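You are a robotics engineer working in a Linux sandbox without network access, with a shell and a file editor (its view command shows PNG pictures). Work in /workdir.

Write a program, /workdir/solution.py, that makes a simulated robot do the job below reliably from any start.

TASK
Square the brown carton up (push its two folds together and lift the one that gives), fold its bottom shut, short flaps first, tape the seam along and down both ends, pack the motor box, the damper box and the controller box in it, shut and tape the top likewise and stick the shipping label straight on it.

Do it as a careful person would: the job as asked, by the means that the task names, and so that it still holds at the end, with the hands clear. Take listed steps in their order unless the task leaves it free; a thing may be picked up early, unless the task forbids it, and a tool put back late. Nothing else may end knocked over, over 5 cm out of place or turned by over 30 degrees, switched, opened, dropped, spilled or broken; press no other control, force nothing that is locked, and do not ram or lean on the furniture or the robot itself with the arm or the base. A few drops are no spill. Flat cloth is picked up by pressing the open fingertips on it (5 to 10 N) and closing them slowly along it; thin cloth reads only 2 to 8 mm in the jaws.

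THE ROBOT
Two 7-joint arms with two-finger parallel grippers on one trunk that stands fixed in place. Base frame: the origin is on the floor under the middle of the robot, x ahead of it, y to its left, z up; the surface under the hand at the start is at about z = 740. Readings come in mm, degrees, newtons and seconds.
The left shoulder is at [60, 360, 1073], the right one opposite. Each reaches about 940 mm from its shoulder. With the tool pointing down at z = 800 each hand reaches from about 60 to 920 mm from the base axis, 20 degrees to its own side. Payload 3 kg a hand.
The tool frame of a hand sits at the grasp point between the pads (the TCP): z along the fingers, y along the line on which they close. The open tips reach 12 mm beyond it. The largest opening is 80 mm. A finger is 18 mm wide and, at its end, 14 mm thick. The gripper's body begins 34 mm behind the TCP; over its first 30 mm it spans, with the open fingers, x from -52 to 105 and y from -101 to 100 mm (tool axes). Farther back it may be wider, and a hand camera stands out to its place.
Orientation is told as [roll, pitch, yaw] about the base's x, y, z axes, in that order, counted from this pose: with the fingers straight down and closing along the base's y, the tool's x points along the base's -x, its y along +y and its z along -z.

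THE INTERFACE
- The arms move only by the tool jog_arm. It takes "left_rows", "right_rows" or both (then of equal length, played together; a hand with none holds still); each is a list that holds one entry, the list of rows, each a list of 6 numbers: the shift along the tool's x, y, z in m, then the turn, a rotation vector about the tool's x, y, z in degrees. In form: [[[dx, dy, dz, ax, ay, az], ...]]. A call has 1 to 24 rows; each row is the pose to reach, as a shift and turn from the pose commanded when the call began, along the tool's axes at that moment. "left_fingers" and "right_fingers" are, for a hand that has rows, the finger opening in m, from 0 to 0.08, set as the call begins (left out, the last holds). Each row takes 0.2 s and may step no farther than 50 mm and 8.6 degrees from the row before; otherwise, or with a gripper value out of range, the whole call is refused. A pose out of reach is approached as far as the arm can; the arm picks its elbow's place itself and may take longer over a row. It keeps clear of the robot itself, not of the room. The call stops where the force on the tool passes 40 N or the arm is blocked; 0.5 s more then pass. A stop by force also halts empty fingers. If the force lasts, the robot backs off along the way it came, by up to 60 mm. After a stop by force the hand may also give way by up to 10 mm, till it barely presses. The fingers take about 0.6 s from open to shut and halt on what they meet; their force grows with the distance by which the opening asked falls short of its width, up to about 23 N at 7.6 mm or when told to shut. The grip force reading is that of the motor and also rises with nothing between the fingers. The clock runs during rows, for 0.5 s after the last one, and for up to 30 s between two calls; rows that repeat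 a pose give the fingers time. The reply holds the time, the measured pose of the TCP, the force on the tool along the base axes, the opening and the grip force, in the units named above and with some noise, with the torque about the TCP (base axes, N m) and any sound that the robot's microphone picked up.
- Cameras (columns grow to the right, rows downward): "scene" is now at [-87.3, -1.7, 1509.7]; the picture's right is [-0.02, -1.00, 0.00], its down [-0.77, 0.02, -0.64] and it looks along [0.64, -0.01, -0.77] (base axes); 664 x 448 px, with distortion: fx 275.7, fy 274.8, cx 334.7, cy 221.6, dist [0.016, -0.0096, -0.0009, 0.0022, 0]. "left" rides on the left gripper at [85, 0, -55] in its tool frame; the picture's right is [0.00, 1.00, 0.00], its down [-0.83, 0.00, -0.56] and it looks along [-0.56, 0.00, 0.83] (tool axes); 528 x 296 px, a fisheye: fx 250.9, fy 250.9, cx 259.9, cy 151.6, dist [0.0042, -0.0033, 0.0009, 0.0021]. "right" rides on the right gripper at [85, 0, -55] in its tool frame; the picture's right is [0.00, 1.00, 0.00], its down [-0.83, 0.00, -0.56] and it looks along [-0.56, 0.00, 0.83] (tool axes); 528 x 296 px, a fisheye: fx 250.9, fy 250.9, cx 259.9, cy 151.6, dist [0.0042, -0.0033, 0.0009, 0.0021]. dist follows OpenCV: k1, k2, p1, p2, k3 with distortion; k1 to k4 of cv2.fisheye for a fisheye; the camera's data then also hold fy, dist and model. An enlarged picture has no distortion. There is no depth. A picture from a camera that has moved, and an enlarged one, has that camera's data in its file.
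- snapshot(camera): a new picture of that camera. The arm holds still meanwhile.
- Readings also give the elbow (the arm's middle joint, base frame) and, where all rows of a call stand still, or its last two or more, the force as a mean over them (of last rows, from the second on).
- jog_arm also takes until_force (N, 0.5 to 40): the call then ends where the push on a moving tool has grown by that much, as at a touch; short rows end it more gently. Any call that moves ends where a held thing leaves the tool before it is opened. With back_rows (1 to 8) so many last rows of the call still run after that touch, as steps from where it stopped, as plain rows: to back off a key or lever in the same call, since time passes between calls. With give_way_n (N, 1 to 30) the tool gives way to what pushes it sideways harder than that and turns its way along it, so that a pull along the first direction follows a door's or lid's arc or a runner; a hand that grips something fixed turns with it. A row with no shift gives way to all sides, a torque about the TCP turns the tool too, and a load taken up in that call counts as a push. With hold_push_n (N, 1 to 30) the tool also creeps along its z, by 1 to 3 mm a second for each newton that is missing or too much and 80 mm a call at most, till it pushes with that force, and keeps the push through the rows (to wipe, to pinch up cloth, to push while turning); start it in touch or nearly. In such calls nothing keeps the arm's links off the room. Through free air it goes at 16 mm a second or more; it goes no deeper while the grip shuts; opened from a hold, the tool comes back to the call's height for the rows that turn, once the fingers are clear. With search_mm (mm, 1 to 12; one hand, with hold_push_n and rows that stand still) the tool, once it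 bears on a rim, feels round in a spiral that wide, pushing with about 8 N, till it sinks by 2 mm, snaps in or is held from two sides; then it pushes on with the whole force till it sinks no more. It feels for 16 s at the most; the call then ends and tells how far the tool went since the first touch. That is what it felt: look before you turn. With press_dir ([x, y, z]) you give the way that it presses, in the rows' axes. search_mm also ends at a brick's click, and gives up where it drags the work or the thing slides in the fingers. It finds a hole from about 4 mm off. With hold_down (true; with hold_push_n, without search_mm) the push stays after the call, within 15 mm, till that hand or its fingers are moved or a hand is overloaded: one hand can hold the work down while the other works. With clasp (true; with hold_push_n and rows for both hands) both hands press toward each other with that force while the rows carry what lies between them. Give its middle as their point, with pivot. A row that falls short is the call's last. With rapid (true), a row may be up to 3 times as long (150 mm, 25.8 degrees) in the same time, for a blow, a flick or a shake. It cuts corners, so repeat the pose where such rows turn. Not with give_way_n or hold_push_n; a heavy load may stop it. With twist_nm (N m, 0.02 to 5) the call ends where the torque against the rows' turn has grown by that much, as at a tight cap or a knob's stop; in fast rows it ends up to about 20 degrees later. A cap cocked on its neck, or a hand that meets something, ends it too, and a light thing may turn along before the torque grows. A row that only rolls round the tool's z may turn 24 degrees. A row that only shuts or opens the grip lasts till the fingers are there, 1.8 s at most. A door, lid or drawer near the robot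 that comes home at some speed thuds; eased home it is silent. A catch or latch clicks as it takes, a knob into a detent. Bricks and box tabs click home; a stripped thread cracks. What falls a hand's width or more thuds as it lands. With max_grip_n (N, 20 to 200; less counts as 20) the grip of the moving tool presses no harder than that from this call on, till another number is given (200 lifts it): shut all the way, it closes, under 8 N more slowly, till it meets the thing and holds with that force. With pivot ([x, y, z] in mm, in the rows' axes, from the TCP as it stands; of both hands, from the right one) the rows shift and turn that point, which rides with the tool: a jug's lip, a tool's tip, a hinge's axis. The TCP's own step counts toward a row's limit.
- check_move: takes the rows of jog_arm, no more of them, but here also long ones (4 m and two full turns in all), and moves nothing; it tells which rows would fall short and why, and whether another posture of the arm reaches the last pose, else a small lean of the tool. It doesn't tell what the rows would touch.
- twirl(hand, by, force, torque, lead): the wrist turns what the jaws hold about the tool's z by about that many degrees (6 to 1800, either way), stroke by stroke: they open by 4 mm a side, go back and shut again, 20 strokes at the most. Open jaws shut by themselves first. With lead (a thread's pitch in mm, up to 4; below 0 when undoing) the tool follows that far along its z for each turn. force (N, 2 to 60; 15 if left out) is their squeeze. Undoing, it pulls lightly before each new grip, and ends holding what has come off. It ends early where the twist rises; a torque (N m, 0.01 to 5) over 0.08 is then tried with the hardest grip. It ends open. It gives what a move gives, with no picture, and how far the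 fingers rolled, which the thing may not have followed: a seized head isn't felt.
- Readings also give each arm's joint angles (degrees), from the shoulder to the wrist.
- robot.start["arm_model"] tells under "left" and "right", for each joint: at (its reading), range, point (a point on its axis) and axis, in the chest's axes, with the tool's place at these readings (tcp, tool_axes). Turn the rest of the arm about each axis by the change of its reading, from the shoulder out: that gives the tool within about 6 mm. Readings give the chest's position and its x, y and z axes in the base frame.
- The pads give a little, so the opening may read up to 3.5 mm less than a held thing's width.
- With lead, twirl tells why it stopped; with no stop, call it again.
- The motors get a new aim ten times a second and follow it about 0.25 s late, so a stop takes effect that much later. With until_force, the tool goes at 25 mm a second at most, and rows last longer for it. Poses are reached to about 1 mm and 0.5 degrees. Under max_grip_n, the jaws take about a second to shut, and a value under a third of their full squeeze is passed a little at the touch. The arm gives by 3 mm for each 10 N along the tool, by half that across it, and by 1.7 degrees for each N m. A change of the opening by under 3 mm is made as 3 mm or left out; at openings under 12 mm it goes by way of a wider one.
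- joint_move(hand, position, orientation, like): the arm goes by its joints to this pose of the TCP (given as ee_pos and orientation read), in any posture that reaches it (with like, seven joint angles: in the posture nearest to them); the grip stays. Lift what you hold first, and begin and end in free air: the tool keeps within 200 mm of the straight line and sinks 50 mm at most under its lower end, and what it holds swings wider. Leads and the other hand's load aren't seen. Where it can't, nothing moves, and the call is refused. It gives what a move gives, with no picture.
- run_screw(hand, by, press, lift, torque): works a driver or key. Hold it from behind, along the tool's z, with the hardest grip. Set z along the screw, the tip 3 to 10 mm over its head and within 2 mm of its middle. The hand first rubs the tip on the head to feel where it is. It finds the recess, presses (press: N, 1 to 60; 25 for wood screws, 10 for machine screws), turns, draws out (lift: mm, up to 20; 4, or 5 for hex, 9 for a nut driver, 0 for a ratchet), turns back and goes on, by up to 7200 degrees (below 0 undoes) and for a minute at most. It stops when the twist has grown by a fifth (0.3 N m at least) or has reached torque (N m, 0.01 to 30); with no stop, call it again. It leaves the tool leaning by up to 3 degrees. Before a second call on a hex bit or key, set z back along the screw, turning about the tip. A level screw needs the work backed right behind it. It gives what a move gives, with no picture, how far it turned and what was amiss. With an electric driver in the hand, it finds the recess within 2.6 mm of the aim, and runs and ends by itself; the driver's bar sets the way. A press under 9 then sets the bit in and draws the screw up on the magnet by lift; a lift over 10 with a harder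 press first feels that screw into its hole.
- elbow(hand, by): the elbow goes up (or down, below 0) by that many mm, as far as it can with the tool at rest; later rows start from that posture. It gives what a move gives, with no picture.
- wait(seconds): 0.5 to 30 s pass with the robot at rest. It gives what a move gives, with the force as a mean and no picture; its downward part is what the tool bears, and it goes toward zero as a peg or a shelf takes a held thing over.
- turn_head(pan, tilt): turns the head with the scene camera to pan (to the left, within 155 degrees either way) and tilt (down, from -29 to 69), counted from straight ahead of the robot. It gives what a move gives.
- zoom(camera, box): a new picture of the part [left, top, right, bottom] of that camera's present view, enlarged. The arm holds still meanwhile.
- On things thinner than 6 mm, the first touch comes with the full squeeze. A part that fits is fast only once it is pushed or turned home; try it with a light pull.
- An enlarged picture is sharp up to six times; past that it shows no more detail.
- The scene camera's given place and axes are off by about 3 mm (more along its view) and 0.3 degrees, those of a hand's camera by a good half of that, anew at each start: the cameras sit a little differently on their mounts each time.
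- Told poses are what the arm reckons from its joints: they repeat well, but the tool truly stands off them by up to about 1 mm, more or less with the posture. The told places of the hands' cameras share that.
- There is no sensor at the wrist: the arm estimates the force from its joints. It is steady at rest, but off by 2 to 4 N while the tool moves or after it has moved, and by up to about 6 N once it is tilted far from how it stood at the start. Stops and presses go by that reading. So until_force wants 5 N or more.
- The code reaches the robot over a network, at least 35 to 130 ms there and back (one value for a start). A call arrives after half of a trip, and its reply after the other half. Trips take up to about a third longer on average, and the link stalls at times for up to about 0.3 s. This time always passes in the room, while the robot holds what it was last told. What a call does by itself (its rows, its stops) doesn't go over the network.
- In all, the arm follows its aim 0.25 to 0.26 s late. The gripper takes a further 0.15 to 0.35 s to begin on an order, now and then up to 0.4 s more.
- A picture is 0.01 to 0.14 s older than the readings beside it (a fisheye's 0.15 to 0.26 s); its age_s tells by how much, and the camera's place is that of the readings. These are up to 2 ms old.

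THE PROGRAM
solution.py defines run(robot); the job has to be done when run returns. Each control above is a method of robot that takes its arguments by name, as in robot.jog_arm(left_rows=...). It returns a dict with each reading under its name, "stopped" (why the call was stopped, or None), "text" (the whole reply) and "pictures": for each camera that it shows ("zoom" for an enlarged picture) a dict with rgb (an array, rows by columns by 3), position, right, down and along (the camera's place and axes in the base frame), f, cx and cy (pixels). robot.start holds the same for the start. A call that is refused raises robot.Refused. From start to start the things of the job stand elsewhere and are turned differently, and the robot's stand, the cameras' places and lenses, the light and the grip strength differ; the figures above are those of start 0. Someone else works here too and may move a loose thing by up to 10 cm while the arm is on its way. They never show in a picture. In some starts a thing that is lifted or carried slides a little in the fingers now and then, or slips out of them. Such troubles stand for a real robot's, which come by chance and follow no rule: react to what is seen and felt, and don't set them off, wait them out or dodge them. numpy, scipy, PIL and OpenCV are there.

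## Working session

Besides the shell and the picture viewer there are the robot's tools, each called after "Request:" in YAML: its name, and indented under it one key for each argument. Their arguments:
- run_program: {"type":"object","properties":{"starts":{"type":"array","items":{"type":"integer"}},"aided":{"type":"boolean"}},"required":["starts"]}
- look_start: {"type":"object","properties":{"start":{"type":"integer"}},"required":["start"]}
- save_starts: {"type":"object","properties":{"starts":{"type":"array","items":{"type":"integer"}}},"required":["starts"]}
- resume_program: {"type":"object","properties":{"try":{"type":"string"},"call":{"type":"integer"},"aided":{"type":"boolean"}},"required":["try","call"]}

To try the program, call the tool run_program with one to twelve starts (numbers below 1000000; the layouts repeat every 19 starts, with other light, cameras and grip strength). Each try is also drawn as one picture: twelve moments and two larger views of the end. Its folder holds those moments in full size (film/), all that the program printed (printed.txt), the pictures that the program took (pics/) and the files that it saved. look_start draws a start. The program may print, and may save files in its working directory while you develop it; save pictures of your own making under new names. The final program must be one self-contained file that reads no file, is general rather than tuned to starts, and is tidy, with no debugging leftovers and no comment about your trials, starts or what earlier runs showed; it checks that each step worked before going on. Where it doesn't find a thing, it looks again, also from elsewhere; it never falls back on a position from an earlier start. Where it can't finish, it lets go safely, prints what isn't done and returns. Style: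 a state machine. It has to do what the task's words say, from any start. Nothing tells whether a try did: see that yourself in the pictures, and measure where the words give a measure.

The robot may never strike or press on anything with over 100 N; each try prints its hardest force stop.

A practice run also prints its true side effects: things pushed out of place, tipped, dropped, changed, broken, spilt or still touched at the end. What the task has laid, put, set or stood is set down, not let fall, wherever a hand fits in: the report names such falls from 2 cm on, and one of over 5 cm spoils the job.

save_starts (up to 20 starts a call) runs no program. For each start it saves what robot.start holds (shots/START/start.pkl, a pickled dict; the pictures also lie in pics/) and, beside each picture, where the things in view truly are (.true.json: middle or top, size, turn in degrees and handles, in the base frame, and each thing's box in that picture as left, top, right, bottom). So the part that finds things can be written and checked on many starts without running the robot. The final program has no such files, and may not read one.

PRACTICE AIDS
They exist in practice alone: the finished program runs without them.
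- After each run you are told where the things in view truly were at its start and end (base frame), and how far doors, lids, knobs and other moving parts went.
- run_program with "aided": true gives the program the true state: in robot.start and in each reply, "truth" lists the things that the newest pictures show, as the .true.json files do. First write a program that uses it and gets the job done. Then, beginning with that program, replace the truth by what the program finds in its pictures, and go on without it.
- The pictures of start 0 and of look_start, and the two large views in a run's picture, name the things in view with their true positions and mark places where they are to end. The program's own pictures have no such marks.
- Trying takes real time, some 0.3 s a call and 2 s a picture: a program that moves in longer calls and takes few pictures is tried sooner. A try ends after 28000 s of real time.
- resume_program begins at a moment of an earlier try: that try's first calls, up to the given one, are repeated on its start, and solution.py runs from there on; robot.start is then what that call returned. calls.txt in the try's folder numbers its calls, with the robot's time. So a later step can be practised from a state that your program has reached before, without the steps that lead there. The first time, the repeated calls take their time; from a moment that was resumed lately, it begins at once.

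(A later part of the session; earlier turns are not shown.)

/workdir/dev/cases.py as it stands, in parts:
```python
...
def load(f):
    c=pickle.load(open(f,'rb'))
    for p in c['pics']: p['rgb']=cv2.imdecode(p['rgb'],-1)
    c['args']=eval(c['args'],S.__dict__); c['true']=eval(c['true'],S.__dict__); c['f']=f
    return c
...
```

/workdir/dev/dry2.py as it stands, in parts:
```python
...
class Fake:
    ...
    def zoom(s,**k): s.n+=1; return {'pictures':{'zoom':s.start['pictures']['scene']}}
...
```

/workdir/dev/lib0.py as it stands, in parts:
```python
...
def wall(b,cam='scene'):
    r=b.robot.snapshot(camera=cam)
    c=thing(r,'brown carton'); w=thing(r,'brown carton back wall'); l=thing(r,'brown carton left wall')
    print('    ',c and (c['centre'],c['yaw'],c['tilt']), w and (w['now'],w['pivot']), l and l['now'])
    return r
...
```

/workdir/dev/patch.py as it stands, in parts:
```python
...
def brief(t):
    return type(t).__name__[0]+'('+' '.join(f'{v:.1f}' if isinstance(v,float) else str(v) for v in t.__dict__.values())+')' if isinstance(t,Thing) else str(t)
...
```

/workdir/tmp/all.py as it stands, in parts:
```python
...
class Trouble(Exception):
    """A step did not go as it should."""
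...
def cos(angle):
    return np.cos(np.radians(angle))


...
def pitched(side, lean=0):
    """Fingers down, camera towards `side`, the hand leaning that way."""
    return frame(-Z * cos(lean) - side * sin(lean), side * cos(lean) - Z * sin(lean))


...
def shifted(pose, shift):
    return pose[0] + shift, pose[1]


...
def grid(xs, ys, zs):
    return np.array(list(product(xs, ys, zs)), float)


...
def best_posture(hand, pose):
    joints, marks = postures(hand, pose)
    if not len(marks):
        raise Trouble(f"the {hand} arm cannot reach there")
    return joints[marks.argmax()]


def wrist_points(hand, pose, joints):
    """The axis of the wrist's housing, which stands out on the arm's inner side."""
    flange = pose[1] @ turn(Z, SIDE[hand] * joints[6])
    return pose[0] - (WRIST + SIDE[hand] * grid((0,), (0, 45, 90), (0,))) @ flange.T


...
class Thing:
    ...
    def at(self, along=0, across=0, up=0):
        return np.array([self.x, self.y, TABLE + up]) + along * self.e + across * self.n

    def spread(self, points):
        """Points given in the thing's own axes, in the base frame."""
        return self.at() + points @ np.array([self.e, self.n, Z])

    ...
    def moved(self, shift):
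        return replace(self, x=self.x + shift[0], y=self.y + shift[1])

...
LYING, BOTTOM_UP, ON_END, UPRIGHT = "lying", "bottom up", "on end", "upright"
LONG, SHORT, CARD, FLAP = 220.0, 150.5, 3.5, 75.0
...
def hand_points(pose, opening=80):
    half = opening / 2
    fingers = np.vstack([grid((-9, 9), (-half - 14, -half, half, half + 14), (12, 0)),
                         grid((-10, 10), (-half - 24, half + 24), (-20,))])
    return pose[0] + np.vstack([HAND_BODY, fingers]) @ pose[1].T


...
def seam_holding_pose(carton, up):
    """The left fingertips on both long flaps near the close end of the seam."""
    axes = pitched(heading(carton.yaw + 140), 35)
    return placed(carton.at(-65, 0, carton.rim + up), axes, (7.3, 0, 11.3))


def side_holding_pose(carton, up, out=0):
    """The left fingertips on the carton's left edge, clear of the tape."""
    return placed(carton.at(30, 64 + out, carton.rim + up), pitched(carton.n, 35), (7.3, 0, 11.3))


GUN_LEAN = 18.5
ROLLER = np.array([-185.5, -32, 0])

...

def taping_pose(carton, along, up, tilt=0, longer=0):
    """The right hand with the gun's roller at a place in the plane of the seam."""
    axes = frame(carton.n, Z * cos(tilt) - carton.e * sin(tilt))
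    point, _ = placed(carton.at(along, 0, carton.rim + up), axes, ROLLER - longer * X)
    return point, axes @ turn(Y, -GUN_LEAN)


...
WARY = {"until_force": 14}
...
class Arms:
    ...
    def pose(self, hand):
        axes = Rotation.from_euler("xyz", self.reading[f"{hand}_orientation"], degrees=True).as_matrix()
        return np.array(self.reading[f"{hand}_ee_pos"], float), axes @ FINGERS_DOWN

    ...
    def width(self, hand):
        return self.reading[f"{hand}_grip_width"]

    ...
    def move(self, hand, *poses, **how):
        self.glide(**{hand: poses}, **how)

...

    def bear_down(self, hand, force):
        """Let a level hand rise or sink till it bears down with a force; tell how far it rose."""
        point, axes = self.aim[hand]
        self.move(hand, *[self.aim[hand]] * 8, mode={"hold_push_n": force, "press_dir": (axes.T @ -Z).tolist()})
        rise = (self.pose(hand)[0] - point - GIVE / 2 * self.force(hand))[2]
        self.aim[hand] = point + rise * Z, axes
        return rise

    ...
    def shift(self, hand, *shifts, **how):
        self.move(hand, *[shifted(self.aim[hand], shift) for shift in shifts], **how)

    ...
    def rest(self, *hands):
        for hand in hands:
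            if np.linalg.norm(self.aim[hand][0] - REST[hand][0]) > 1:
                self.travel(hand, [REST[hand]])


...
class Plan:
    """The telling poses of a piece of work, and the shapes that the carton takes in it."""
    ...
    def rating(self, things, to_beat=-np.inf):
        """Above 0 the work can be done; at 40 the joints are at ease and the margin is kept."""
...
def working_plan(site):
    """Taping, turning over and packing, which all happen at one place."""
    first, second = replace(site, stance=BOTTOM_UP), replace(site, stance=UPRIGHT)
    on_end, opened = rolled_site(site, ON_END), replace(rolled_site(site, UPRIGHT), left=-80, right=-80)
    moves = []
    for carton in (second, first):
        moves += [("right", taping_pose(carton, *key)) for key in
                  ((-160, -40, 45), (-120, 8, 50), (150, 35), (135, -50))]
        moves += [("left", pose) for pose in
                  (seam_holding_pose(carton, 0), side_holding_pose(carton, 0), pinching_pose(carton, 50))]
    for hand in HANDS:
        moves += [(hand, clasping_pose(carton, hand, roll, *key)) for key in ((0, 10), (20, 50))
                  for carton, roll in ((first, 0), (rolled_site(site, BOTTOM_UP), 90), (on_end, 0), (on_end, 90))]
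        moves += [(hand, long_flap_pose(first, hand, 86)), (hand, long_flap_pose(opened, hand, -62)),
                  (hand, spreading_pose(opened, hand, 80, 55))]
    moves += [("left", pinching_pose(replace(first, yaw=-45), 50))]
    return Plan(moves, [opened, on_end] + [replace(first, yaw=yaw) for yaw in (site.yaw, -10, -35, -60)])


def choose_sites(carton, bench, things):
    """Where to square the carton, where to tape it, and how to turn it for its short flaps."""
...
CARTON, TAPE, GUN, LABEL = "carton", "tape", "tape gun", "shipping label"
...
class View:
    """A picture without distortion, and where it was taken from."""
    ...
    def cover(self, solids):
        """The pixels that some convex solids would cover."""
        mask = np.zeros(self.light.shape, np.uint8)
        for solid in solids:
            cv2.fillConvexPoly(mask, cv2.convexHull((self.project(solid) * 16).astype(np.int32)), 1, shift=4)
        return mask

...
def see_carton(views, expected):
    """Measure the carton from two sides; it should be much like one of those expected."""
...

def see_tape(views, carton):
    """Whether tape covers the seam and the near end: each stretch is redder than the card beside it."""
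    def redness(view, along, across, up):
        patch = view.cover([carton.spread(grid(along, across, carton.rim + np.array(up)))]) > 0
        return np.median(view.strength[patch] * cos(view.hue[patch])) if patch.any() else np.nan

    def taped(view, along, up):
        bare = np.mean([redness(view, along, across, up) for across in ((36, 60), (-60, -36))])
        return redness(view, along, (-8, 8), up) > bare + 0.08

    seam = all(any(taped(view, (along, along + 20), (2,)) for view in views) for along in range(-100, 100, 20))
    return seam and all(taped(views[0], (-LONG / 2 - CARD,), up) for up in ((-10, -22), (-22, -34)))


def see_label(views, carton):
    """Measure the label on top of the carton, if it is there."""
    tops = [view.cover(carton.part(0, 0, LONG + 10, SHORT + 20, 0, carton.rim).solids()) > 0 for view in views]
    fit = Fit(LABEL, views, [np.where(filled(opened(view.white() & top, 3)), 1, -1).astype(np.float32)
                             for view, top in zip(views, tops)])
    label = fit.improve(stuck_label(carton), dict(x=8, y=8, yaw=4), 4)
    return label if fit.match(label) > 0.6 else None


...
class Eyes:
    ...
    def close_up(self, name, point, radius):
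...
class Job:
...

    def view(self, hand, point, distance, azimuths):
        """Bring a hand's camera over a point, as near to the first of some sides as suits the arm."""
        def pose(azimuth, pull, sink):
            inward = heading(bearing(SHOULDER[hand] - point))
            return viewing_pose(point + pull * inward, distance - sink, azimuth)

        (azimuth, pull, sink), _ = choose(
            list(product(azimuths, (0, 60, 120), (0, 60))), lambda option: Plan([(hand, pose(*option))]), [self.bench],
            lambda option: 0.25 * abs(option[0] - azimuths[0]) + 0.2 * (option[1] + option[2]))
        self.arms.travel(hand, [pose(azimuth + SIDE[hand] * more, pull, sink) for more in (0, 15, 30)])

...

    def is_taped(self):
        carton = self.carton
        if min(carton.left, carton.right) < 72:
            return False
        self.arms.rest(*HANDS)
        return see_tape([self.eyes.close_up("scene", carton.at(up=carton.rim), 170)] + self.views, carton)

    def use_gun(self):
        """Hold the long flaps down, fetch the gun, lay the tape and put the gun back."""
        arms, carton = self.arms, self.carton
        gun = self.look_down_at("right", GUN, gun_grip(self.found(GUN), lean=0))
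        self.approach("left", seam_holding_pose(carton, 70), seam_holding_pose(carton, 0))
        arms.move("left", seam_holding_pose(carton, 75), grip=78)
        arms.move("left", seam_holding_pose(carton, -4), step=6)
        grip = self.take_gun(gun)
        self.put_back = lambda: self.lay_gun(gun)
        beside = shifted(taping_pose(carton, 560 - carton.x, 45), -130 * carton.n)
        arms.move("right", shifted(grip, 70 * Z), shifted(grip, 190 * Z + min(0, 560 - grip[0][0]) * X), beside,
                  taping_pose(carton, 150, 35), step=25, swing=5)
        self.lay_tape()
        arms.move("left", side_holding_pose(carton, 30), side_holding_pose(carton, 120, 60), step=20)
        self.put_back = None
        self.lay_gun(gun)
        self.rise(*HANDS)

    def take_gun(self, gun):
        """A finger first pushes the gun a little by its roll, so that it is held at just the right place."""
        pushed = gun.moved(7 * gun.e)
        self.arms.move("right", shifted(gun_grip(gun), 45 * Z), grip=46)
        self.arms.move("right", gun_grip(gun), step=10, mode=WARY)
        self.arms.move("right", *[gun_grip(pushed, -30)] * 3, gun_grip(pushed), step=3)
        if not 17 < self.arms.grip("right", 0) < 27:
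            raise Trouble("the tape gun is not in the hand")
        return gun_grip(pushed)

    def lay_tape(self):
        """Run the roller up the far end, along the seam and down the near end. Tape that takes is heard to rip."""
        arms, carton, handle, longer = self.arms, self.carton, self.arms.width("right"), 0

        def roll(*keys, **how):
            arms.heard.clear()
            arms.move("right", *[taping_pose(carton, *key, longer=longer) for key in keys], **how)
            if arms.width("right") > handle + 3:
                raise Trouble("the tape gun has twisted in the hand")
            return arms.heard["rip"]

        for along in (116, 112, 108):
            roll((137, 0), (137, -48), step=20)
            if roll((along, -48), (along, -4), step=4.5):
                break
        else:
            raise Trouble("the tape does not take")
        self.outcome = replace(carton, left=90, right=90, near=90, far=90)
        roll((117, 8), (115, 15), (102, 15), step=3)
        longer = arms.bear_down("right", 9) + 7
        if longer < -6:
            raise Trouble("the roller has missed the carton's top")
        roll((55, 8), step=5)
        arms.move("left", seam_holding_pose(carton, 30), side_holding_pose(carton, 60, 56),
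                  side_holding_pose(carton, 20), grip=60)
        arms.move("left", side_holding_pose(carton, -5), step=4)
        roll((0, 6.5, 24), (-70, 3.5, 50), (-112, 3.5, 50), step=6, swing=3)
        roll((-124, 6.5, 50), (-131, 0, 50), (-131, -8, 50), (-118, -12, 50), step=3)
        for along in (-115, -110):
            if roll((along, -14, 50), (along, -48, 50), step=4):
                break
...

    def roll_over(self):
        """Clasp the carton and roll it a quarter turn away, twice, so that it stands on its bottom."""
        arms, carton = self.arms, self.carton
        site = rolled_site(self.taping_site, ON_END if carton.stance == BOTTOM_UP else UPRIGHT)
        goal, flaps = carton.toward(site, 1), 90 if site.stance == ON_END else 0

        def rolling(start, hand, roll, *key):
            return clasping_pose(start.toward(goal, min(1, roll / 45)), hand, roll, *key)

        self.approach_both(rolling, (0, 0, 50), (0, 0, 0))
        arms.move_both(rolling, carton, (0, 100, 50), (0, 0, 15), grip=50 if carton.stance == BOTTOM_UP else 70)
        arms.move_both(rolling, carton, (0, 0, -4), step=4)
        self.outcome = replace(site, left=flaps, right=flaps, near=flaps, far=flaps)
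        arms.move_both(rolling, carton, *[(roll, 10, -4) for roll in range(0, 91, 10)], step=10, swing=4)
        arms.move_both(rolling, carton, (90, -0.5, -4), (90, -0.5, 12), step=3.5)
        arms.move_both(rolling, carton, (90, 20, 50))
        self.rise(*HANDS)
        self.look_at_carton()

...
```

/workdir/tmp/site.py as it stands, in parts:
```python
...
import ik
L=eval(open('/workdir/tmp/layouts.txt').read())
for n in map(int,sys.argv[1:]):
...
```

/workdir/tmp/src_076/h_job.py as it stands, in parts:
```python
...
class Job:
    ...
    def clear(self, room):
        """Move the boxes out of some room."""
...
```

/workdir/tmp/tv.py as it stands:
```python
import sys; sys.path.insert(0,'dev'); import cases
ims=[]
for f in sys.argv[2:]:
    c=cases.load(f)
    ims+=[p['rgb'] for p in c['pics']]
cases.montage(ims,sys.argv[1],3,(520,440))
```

```bash
cd /workdir && cat > tmp/sites.py <<'E'
import sys; sys.path.insert(0,'dev'); import cases, pickle
from all import *
S=cases.S
L=eval(open('tmp/layouts.txt').read(),S.__dict__)
out={}
for n in range(19):
    D=L[n]; things=[D['bench']]+[D['things'][k] for k in (GUN,LABEL)]
    out[n]=repr(choose_sites(D['carton'],D['bench'],things))
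pickle.dump(out,open('tmp/sites.pkl','wb'))
E
time python tmp/sites.py; cat > tmp/tilt.py <<'E'
import sys; sys.path.insert(0,'dev'); import cases, pickle, ik
from all import *
S=cases.S; S.ROLLER[0]=-171.5
L=eval(open('tmp/layouts.txt').read(),S.__dict__); sites=pickle.load(open('tmp/sites.pkl','rb'))
for n in range(19):
    D=L[n]; site=eval(sites[n],S.__dict__)[2]; things=[D['bench']]+[D['things'][k] for k in (GUN,LABEL)]
    s=f"{n:2} f{D['bench'].front:.0f} {site.x:.0f} {site.y} {site.yaw}: "
    for st in (BOTTOM_UP,UPRIGHT):
        c=replace(site,stance=st)
        for t in (50,60,70,80):
            ps=[taping_pose(c,*k,t) for k in((-114,-48),(-131,0),(-140,-48))]
            low=min(min(hand_points(p,22)[:,2].min(),wrist_points('right',p,best_posture('right',p))[:,2].min()-52) for p in ps)-740
            s+=f"{Plan([('right',p) for p in ps],opening=22).rating(things):4.0f}"+(f"/{low:3.0f}" if st==UPRIGHT else '')
        s+=' |'
    print(s)
E
python tmp/tilt.py
```

```text
 0 f342 547 -120 35:   20  17  16  15 |  20/108  19/ 78  18/ 47  19/ 16 |
 1 f341 506 -160 35:   16  14  13  -8 |  16/108  14/ 78  14/ 47  -8/ 16 |
 2 f288 553 -220 30:   23  21  20  20 |  23/108  22/ 78  22/ 47  23/ 16 |
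 3 f441 586 -240 25:   24  21  20  19 |  23/108  22/ 78  22/ 47  23/ 16 |
 4 f388 533 -120 35:   17  15  13  13 |  18/108  15/ 78  16/ 47  17/ 16 |
 5 f388 553 -280 25:   23  21  21  15 |  21/108  22/ 78  22/ 47  15/ 16 |
 6 f483 628 -280 10:   16  12  11  10 |  16/108  14/ 78  14/ 47  14/ 16 |
 7 f335 500 -80 35:   10   7   4 -17 |  10/108   9/ 78   4/ 47 -17/ 16 |
 8 f485 630 -260 10:   14  11   9   9 |  15/108  13/ 78  12/ 47  13/ 16 |
 9 f385 550 -100 35:   19  16  13  15 |  19/108  16/ 78  17/ 47  18/ 16 |
10 f337 582 -280 25:   26  24  24  24 |  27/108  26/ 78  26/ 47  27/ 16 |
11 f427 572 -220 30:   25  21  22  22 |  25/108  24/ 78  24/ 47  25/ 16 |
12 f330 575 -260 25:   23  20  21  21 |  23/108  23/ 78  23/ 47  24/ 16 |
13 f441 586 -240 25:   24  21  20  19 |  23/108  22/ 78  22/ 47  23/ 16 |
14 f485 630 -260 10:   14  11   9   8 |  15/108  13/ 78  12/ 47  13/ 16 |
15 f438 583 -240 25:   23  21  20  19 |  21/108  22/ 78  21/ 47  23/ 16 |
16 f391 536 -200 35:   24  21  22  22 |  23/108  23/ 78  23/ 47  25/ 16 |
17 f290 535 -280 25:   21  19   6  -7 |  21/108  20/ 78   6/ 47  -7/ 16 |
18 f281 506 -140 35:   14  12  12  -8 |  15/108  13/ 78  13/ 47  -8/ 16 |
real	4m19.741s
user	4m17.575s
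sys	0m2.268s
```

```bash
cd /workdir && grep -B3 -A3 "^191 " runs/086_start69/moves.txt | cut -c1-230; python - <<'E'
import sys; sys.path.insert(0,'dev'); import cases
from all import *
for l in open('runs/086_start69/states.txt'):
    k,r=l.split(' ',1); d=eval(r,cases.S.__dict__)
    if 130<int(k)<215: print(k,d['state'],[(n[:3],cases.S.brief(t)[:22]) for n,t in d['things'].items()],d['bench'].front,d['bench'].left)
E
for s in 59 75 70; do echo == $s; grep -B3 -A1 "stopped in\|left the tool" runs/086_start$s/moves.txt | grep -A3 -B3 "gun\|tape" | cut -c1-200 | head -12; done
```

```text
188 410.6 jog tape:1713 lay_gun:1793 | r [539,-592,843] F[-1,0,-4] w22 q[-34,18,9,141,15,3,-27]
189 411.8 jog tape:1713 lay_gun:1793 | r [539,-592,788] F[-2,-3,-1] w22 q[-37,28,12,139,16,-6,-29]
      held red tape [-35, 17, 32] yaw -14.0 tilt 0 c [586.0, -586.0, 769.0] z [740.0, 798.0] h [53, 0, 2]
191 413.4 jog tape:1713 lay_gun:1794 | r [540,-591,785] F[-4,0,2] w22 q[-36,29,12,139,16,-6,-29] !! stopped in row 4 (right hand): the force on the tool passed its limit at 40 N (the readings are from after the stop); the commande
192 415.1 jog let_go:2030 let_go:1352 | l [550,-137,1050] F[0,0,1] w80 q[-4,24,51,114,-13,18,-14]
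193 416.1 jog let_go:2030 rise:1334 | l [550,-137,1079] F[0,0,2] w80 q[-6,22,54,113,-11,21,-15]
194 417.7 jog let_go:2030 let_go:1352 | r [541,-591,784] F[-2,0,1] w42 q[-36,29,12,139,16,-6,-29]
141 tape [('tap', 'G(588.9 -584.3 -13.8)'), ('shi', 'L(665.6 76.5 213.8 75)'), ('mot', 'B(375.8 -16.9 180 56 5'), ('dam', 'B(427.0 95.6 -15.0 70 '), ('con', 'B(375.8 -586.9 90 90 5')] 335.82867862892795 208.08671402485493
197 survey [('tap', 'G(586.4 -584.0 -13.8)'), ('shi', 'L(665.6 76.5 213.8 75)'), ('mot', 'B(375.8 -16.9 180 56 5'), ('dam', 'B(427.0 95.6 -15.0 70 '), ('con', 'B(375.8 -586.9 90 90 5')] 335.82867862892795 208.08671402485493
202 tape [('tap', 'G(589.0 -583.2 -12.5)'), ('shi', 'L(666.0 76.5 213.8 75)'), ('mot', 'B(373.7 -17.9 0 56 56 '), ('dam', 'B(427.1 94.7 -17.5 70 '), ('con', 'B(376.6 -587.4 90.0 90')] 335.82867862892795 208.08671402485493
== 59
126 288.8 jog tape:1713 use_gun:1734 | l [486,-256,934] F[-1,-1,13] w77 q[70,36,-15,96,-36,29,78]
127 290.7 jog tape:1713 take_gun:1749 | r [477,-585,814] F[1,-2,1] w46 q[-47,19,24,145,55,2,-86]
128 293.8 jog tape:1713 take_gun:1750 | r [477,-586,769] F[2,0,4] w46 q[-55,30,32,141,59,-6,-95]
129 295.6 jog tape:1713 take_gun:1751 | r [489,-585,768] F[2,0,4] w46 q[-50,30,27,140,58,-4,-92] !! stopped in row 7 (right hand): the force on the tool passed its limit at 40 N (the readings are from
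130 297.2 jog let_go:2030 let_go:1352 | l [487,-257,941] F[0,0,5] w78 q[70,36,-15,96,-36,30,78]
== 75
424 893.6 jog tape:1713 lay_gun:1793 | r [473,-500,901] F[0,0,-2] w22 q[-30,-3,13,155,43,19,-82]
425 895.1 jog tape:1713 lay_gun:1793 | r [472,-500,788] F[0,-2,0] w22 q[-37,21,24,146,78,4,-118]
      held red tape [-34, 18, 32] yaw 24.0 tilt 0 c [504.0, -466.0, 769.0] z [740.0, 798.0] h [54, 0, 1]
427 896.5 jog tape:1713 lay_gun:1794 | r [472,-502,788] F[-1,-3,-1] w22 q[-37,21,24,145,79,3,-119] !! stopped in row 4 (right hand): the force on the tool passed its limit at 43 N (the readings are fr
428 898.1 jog let_go:2030 let_go:1352 | l [463,-21,977] F[0,2,0] w80 q[-36,16,71,142,-49,0,24]
== 70
406 799.9 jog tape:1713 take_gun:1751 | r [609,-650,769] F[4,0,2] w46 q[-59,44,26,118,-29,10,-19]
407 801.4 jog tape:1713 take_gun:1752 | r [608,-649,770] F[2,0,3] w22 q[-59,44,26,118,-29,10,-19]
      held red tape [-41, 17, 14] yaw 6.0 tilt 0 c [649.0, -628.0, 769.0] z [740.0, 798.0] h [48, 0, -15]
409 803.5 jog tape:1713 use_gun:1738 | r [596,-650,867] F[1,1,0] w0 q[-72,31,40,124,-24,18,-22] !! stopped in row 5 (right hand): the held thing left the tool; the commanded pose is now the measured o
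410 805.0 jog let_go:2030 let_go:1352 | l [521,-290,866] F[1,1,6] w78 q[53,50,4,81,-53,31,81]
```

```bash
cd /workdir && grep  "^12[2-9] \|^13[0-2] \|take_gun\|see tape" runs/086_start59/moves.txt | cut -c1-170 | head -24;  grep -A1 "see tape\|spot tape" runs/086_start59/moves.txt | head -20; python tmp/tv.py tmp/m.png $(ls runs/086_start59/case_*see_tap.pkl | head -2)
```

```text
122 280.5 jog tape:1713 look_down_at:1427 | r [475,-586,919] F[1,-1,2] w80 q[-22,2,-6,142,0,37,-35]
    see tape gun G(519.3 -563.4 6.0) 0.2s
124 284.0 joi tape:1713 approach:1318 | l [487,-254,1080] F[-2,1,-1] w60 q[67,25,-10,91,-32,44,68]
125 285.4 jog tape:1713 use_gun:1733 | l [487,-254,1006] F[-3,0,1] w78 q[70,30,-13,95,-33,36,72]
126 288.8 jog tape:1713 use_gun:1734 | l [486,-256,934] F[-1,-1,13] w77 q[70,36,-15,96,-36,29,78]
127 290.7 jog tape:1713 take_gun:1749 | r [477,-585,814] F[1,-2,1] w46 q[-47,19,24,145,55,2,-86]
128 293.8 jog tape:1713 take_gun:1750 | r [477,-586,769] F[2,0,4] w46 q[-55,30,32,141,59,-6,-95]
129 295.6 jog tape:1713 take_gun:1751 | r [489,-585,768] F[2,0,4] w46 q[-50,30,27,140,58,-4,-92] !! stopped in row 7 (right hand): the force on the tool passed its limit 
130 297.2 jog let_go:2030 let_go:1352 | l [487,-257,941] F[0,0,5] w78 q[70,36,-15,96,-36,30,78]
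131 298.8 jog let_go:2030 rise:1334 | l [486,-255,1085] F[-2,0,-1] w78 q[69,25,-12,92,-31,44,67]
132 300.3 jog let_go:2030 let_go:1352 | r [490,-584,769] F[1,-2,1] w66 q[-50,30,27,140,58,-4,-92]
    see tape gun G(519.5 -563.7 6.0) 0.3s
147 328.0 jog tape:1713 take_gun:1749 | r [478,-586,814] F[2,-2,1] w46 q[-48,19,24,145,55,2,-86]
148 330.3 jog tape:1713 take_gun:1750 | r [478,-586,769] F[2,-2,1] w46 q[-56,30,32,141,58,-6,-94]
149 333.9 jog tape:1713 take_gun:1751 | r [484,-585,769] F[2,0,1] w46 q[-53,30,30,141,58,-5,-93]
150 336.0 jog tape:1713 take_gun:1752 | r [484,-586,769] F[3,0,3] w22 q[-52,30,30,141,58,-5,-92]
    see tape gun G(518.0 -561.4 6.0) 0.3s
376 767.9 jog tape:1713 take_gun:1749 | r [476,-584,814] F[2,0,2] w46 q[-48,19,24,145,55,2,-86]
377 770.3 jog tape:1713 take_gun:1750 | r [476,-583,770] F[2,-1,2] w46 q[-56,30,33,142,59,-6,-95]
378 773.8 jog tape:1713 take_gun:1751 | r [483,-583,769] F[1,-1,1] w46 q[-53,30,31,141,58,-6,-93]
379 775.3 jog tape:1713 take_gun:1752 | r [482,-583,769] F[3,-2,1] w22 q[-54,30,31,141,58,-6,-93]
    spot tape gun G(520.6 -556.1 5.0) 1.2s
      true G(518.0 -567.0 5.0)
--
    spot tape gun G(517.3 -563.7 6.2) 1.0s
      true G(518.0 -567.0 5.0)
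--
    see tape gun G(519.3 -563.4 6.0) 0.2s
      true G(518.0 -567.0 5.0)
--
    spot tape gun G(517.5 -561.7 7.5) 0.7s
      true G(518.0 -566.0 5.0)
--
    see tape gun G(519.5 -563.7 6.0) 0.3s
      true G(518.0 -566.0 5.0)
--
    see tape gun G(518.0 -561.4 6.0) 0.3s
      true G(516.0 -563.0 6.0)
```

View /workdir/tmp/m.png

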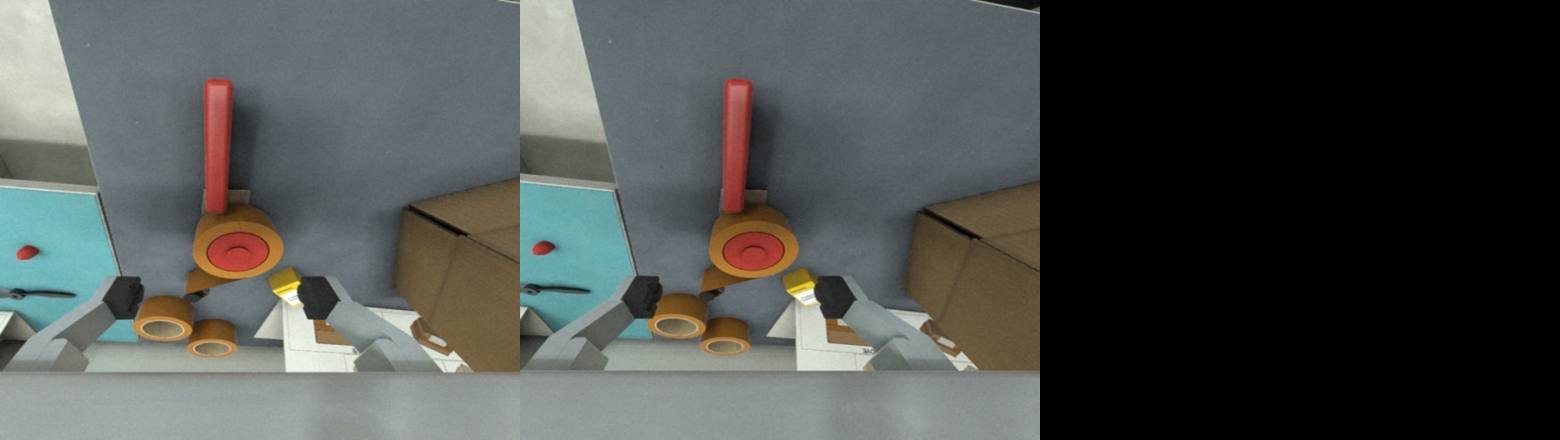

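```bash
cd /workdir && cp -r src tmp/src_086 && python - <<'E'
import sys; sys.path.insert(0,'dev'); from ed import *
cut(D,'ROLLER = np','def taping_pose','''ROLLER = np.array([-171.5, -32, 0])


def gun_grip(gun, back=0, lean=GUN_LEAN):
    """The jaws on the handle. The roll bears on a finger and the handle's end on the camera's housing."""
    return gun.at(-30 - back, -18, 29), pitched(-gun.e, lean)


''')
sub(F,"((-160, -40, 45), (-120, 8, 50), (150, 35), (135, -50))","((-160, -20, 45), (-130, -48, 70), (-120, 8, 50), (150, 35), (135, -50))")
sub(E,'''    def bear_down(''','''    def lower(self, hand, pose):
        """Go down to a pose with something in the hand, or until that stands on something."""
        try:
            self.move(hand, pose, step=5, mode=WARY)
        except Trouble:
            if self.aim[hand][0][2] > pose[0][2] + 25:
                raise

    def bear_down(''')
cut(J,'    def is_taped','    def use_gun','''    def is_taped(self):
        carton = self.carton
        if min(carton.left, carton.right) < 72:
            return False
        far_end = carton.at(LONG / 2, 0, carton.rim - 20)
        self.arms.rest("left")
        self.view("right", far_end, 260, [carton.yaw - aside for aside in (30, 45, 60)], pulls=[0])
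        back = self.eyes.close_up("right", far_end, 110)
        self.arms.rest("right")
        return see_tape([self.eyes.close_up("scene", carton.at(up=carton.rim), 170), *self.views, back], carton)

''')
sub(J,"def view(self, hand, point, distance, azimuths):","def view(self, hand, point, distance, azimuths, pulls=(0, 60, 120)):")
sub(J,"product(azimuths, (0, 60, 120), (0, 60))","product(azimuths, pulls, (0, 60))")
cut(J,'    def take_gun','    def roll_over','''    def take_gun(self, gun):
        """A finger first pushes the gun a little by its roll, so that it is held at just the right place."""
        arms, pushed = self.arms, gun.moved(6 * gun.e)
        arms.move("right", shifted(gun_grip(gun, 14, 15), 45 * Z), grip=46)
        arms.move("right", gun_grip(gun, 14, 15), step=10, mode=WARY)
        arms.grip("right", 28)
        arms.move("right", gun_grip(pushed, 0, 15), gun_grip(pushed), step=3, swing=2)
        if not 17 < arms.grip("right", 0) < 27:
            raise Trouble("the tape gun is not in the hand")
        return gun_grip(pushed)

    def lay_tape(self):
        """Run the roller up the far end, along the seam and down the near end."""
        arms, carton, handle, longer = self.arms, self.carton, self.arms.width("right"), 0

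        def roll(*keys, **how):
            """Take the roller through some places; tell whether tape was heard to come off the roll."""
            arms.heard.clear()
            arms.move("right", *[taping_pose(carton, *key, longer=longer) for key in keys], **how)
            if arms.width("right") > handle + 3:
                raise Trouble("the tape gun has twisted in the hand")
            return arms.heard["rip"]

        def press_on(end, heights, tilt):
            """The jaws can keep up little force across the handle, so press afresh at each height of an end wall."""
            along = 114
            for up in heights:
                while not roll((end * 127, up + 3, tilt), *[(end * along, up, tilt)] * 2, step=4):
                    along -= 3
                    if along < 105:
                        return False
            return True

        roll((137, 0), (137, -45), step=20)
        if not press_on(1, (-48, -27, -6), 0):
            raise Trouble("the tape does not take")
        self.outcome = replace(carton, left=90, right=90, near=90, far=90)
        roll((117, 8), (115, 15), (102, 15), step=3)
        longer = arms.bear_down("right", 9) + 7
        if longer < -6:
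            raise Trouble("the roller has missed the carton's top")
        roll((55, 8), step=5)
        arms.move("left", seam_holding_pose(carton, 30), side_holding_pose(carton, 60, 56),
                  side_holding_pose(carton, 20), grip=60)
        arms.move("left", side_holding_pose(carton, -5), step=4)
        roll((0, 6.5, 24), (-70, 3.5, 50), (-112, 3.5, 50), step=6, swing=3)
        roll((-124, 6.5, 55), (-131, 0, 62), (-131, -8, 70), step=3, swing=3)
        press_on(-1, (-10, -29, -48), 70)
        roll((-135, -46, 70), (-160, -20, 45), (-170, 60, 25), step=8)

    def lay_gun(self, gun):
        grip = gun_grip(gun)
        self.arms.shift("right", 60 * Z, step=20)
        self.arms.move("right", shifted(grip, 220 * Z), shifted(grip, 30 * Z), step=30, swing=5)
        self.arms.lower("right", shifted(grip, Z / 2))
        self.arms.grip("right", 50)
        self.arms.shift("right", -50 * grip[1][:, 2], step=20)

''')
cut(G,'def see_tape','def see_label','''def see_tape(views, carton):
    """Whether tape covers the seam, the near end in the first view and the far end in the last.

    Each stretch of it is redder than the card beside it.
    """
    def redness(view, along, across, up):
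        patch = view.cover([carton.spread(grid(along, across, carton.rim + np.array(up)))]) > 0
        return np.median(view.strength[patch] * cos(view.hue[patch])) if patch.any() else np.nan

    def taped(view, along, up):
        bare = np.mean([redness(view, along, across, up) for across in ((36, 60), (-60, -36))])
        return redness(view, along, (-8, 8), up) > bare + 0.08

    seam = all(any(taped(view, (along, along + 20), (2,)) for view in views) for along in range(-100, 100, 20))
    return seam and all(taped(view, (end * (LONG / 2 + CARD),), up)
                        for view, end in ((views[0], -1), (views[-1], 1)) for up in ((-12, -24), (-24, -36)))


''')
E
grep -n "self.arms.move(hand, goal, step=4)" src/h_job.py; cat > tmp/far.py <<'E'
import sys; sys.path.insert(0,'dev'); import cases,glob,json,cv2
from all import *
for r in ('088','089','090','094'):
    f=sorted(glob.glob(f'runs/{r}*/pics/*zoom.png'))[-1]; j=json.load(open(f[:-3]+'json'))
    c=cases.load(sorted(glob.glob(f'runs/{r}*/case_*see_carton.pkl'))[-1]); carton=see_carton([View(p,p['table_tint']) for p in c['pics']],*c['args'])
    if r=='088': print(j.keys())
    p=dict(j,rgb=cv2.imread(f)[...,::-1]); v=View(p,c['pics'][1]['table_tint'])
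    def redness(view, along, across, up):
        patch = view.cover([carton.spread(grid(along, across, carton.rim + np.array(up)))]) > 0
        return round(float(np.median(view.strength[patch] * cos(view.hue[patch]))),2),int(patch.sum())
    print(r,round((v.origin-carton.at(113.5,0,carton.rim))@carton.e),[[redness(v,(113.5,),a,up) for a in((36,60),(-8,8),(-60,-36))] for up in ((-12,-24),(-24,-36))])
E
python tmp/far.py
```

```text
316:        self.arms.move(hand, goal, step=4)
dict_keys(['position', 'right', 'down', 'along', 'f', 'cx', 'cy', 'age_s'])
088 134 [[(0.27, 582), (0.28, 449), (0.27, 745)], [(0.27, 541), (0.28, 399), (0.28, 682)]]
089 134 [[(0.27, 602), (0.45, 454), (0.27, 756)], [(0.27, 548), (0.46, 408), (0.27, 681)]]
090 134 [[(0.27, 593), (0.47, 449), (0.28, 765)], [(0.27, 541), (0.47, 409), (0.28, 680)]]
094 134 [[(0.27, 600), (0.47, 453), (0.28, 762)], [(0.27, 533), (0.46, 405), (0.28, 676)]]
```

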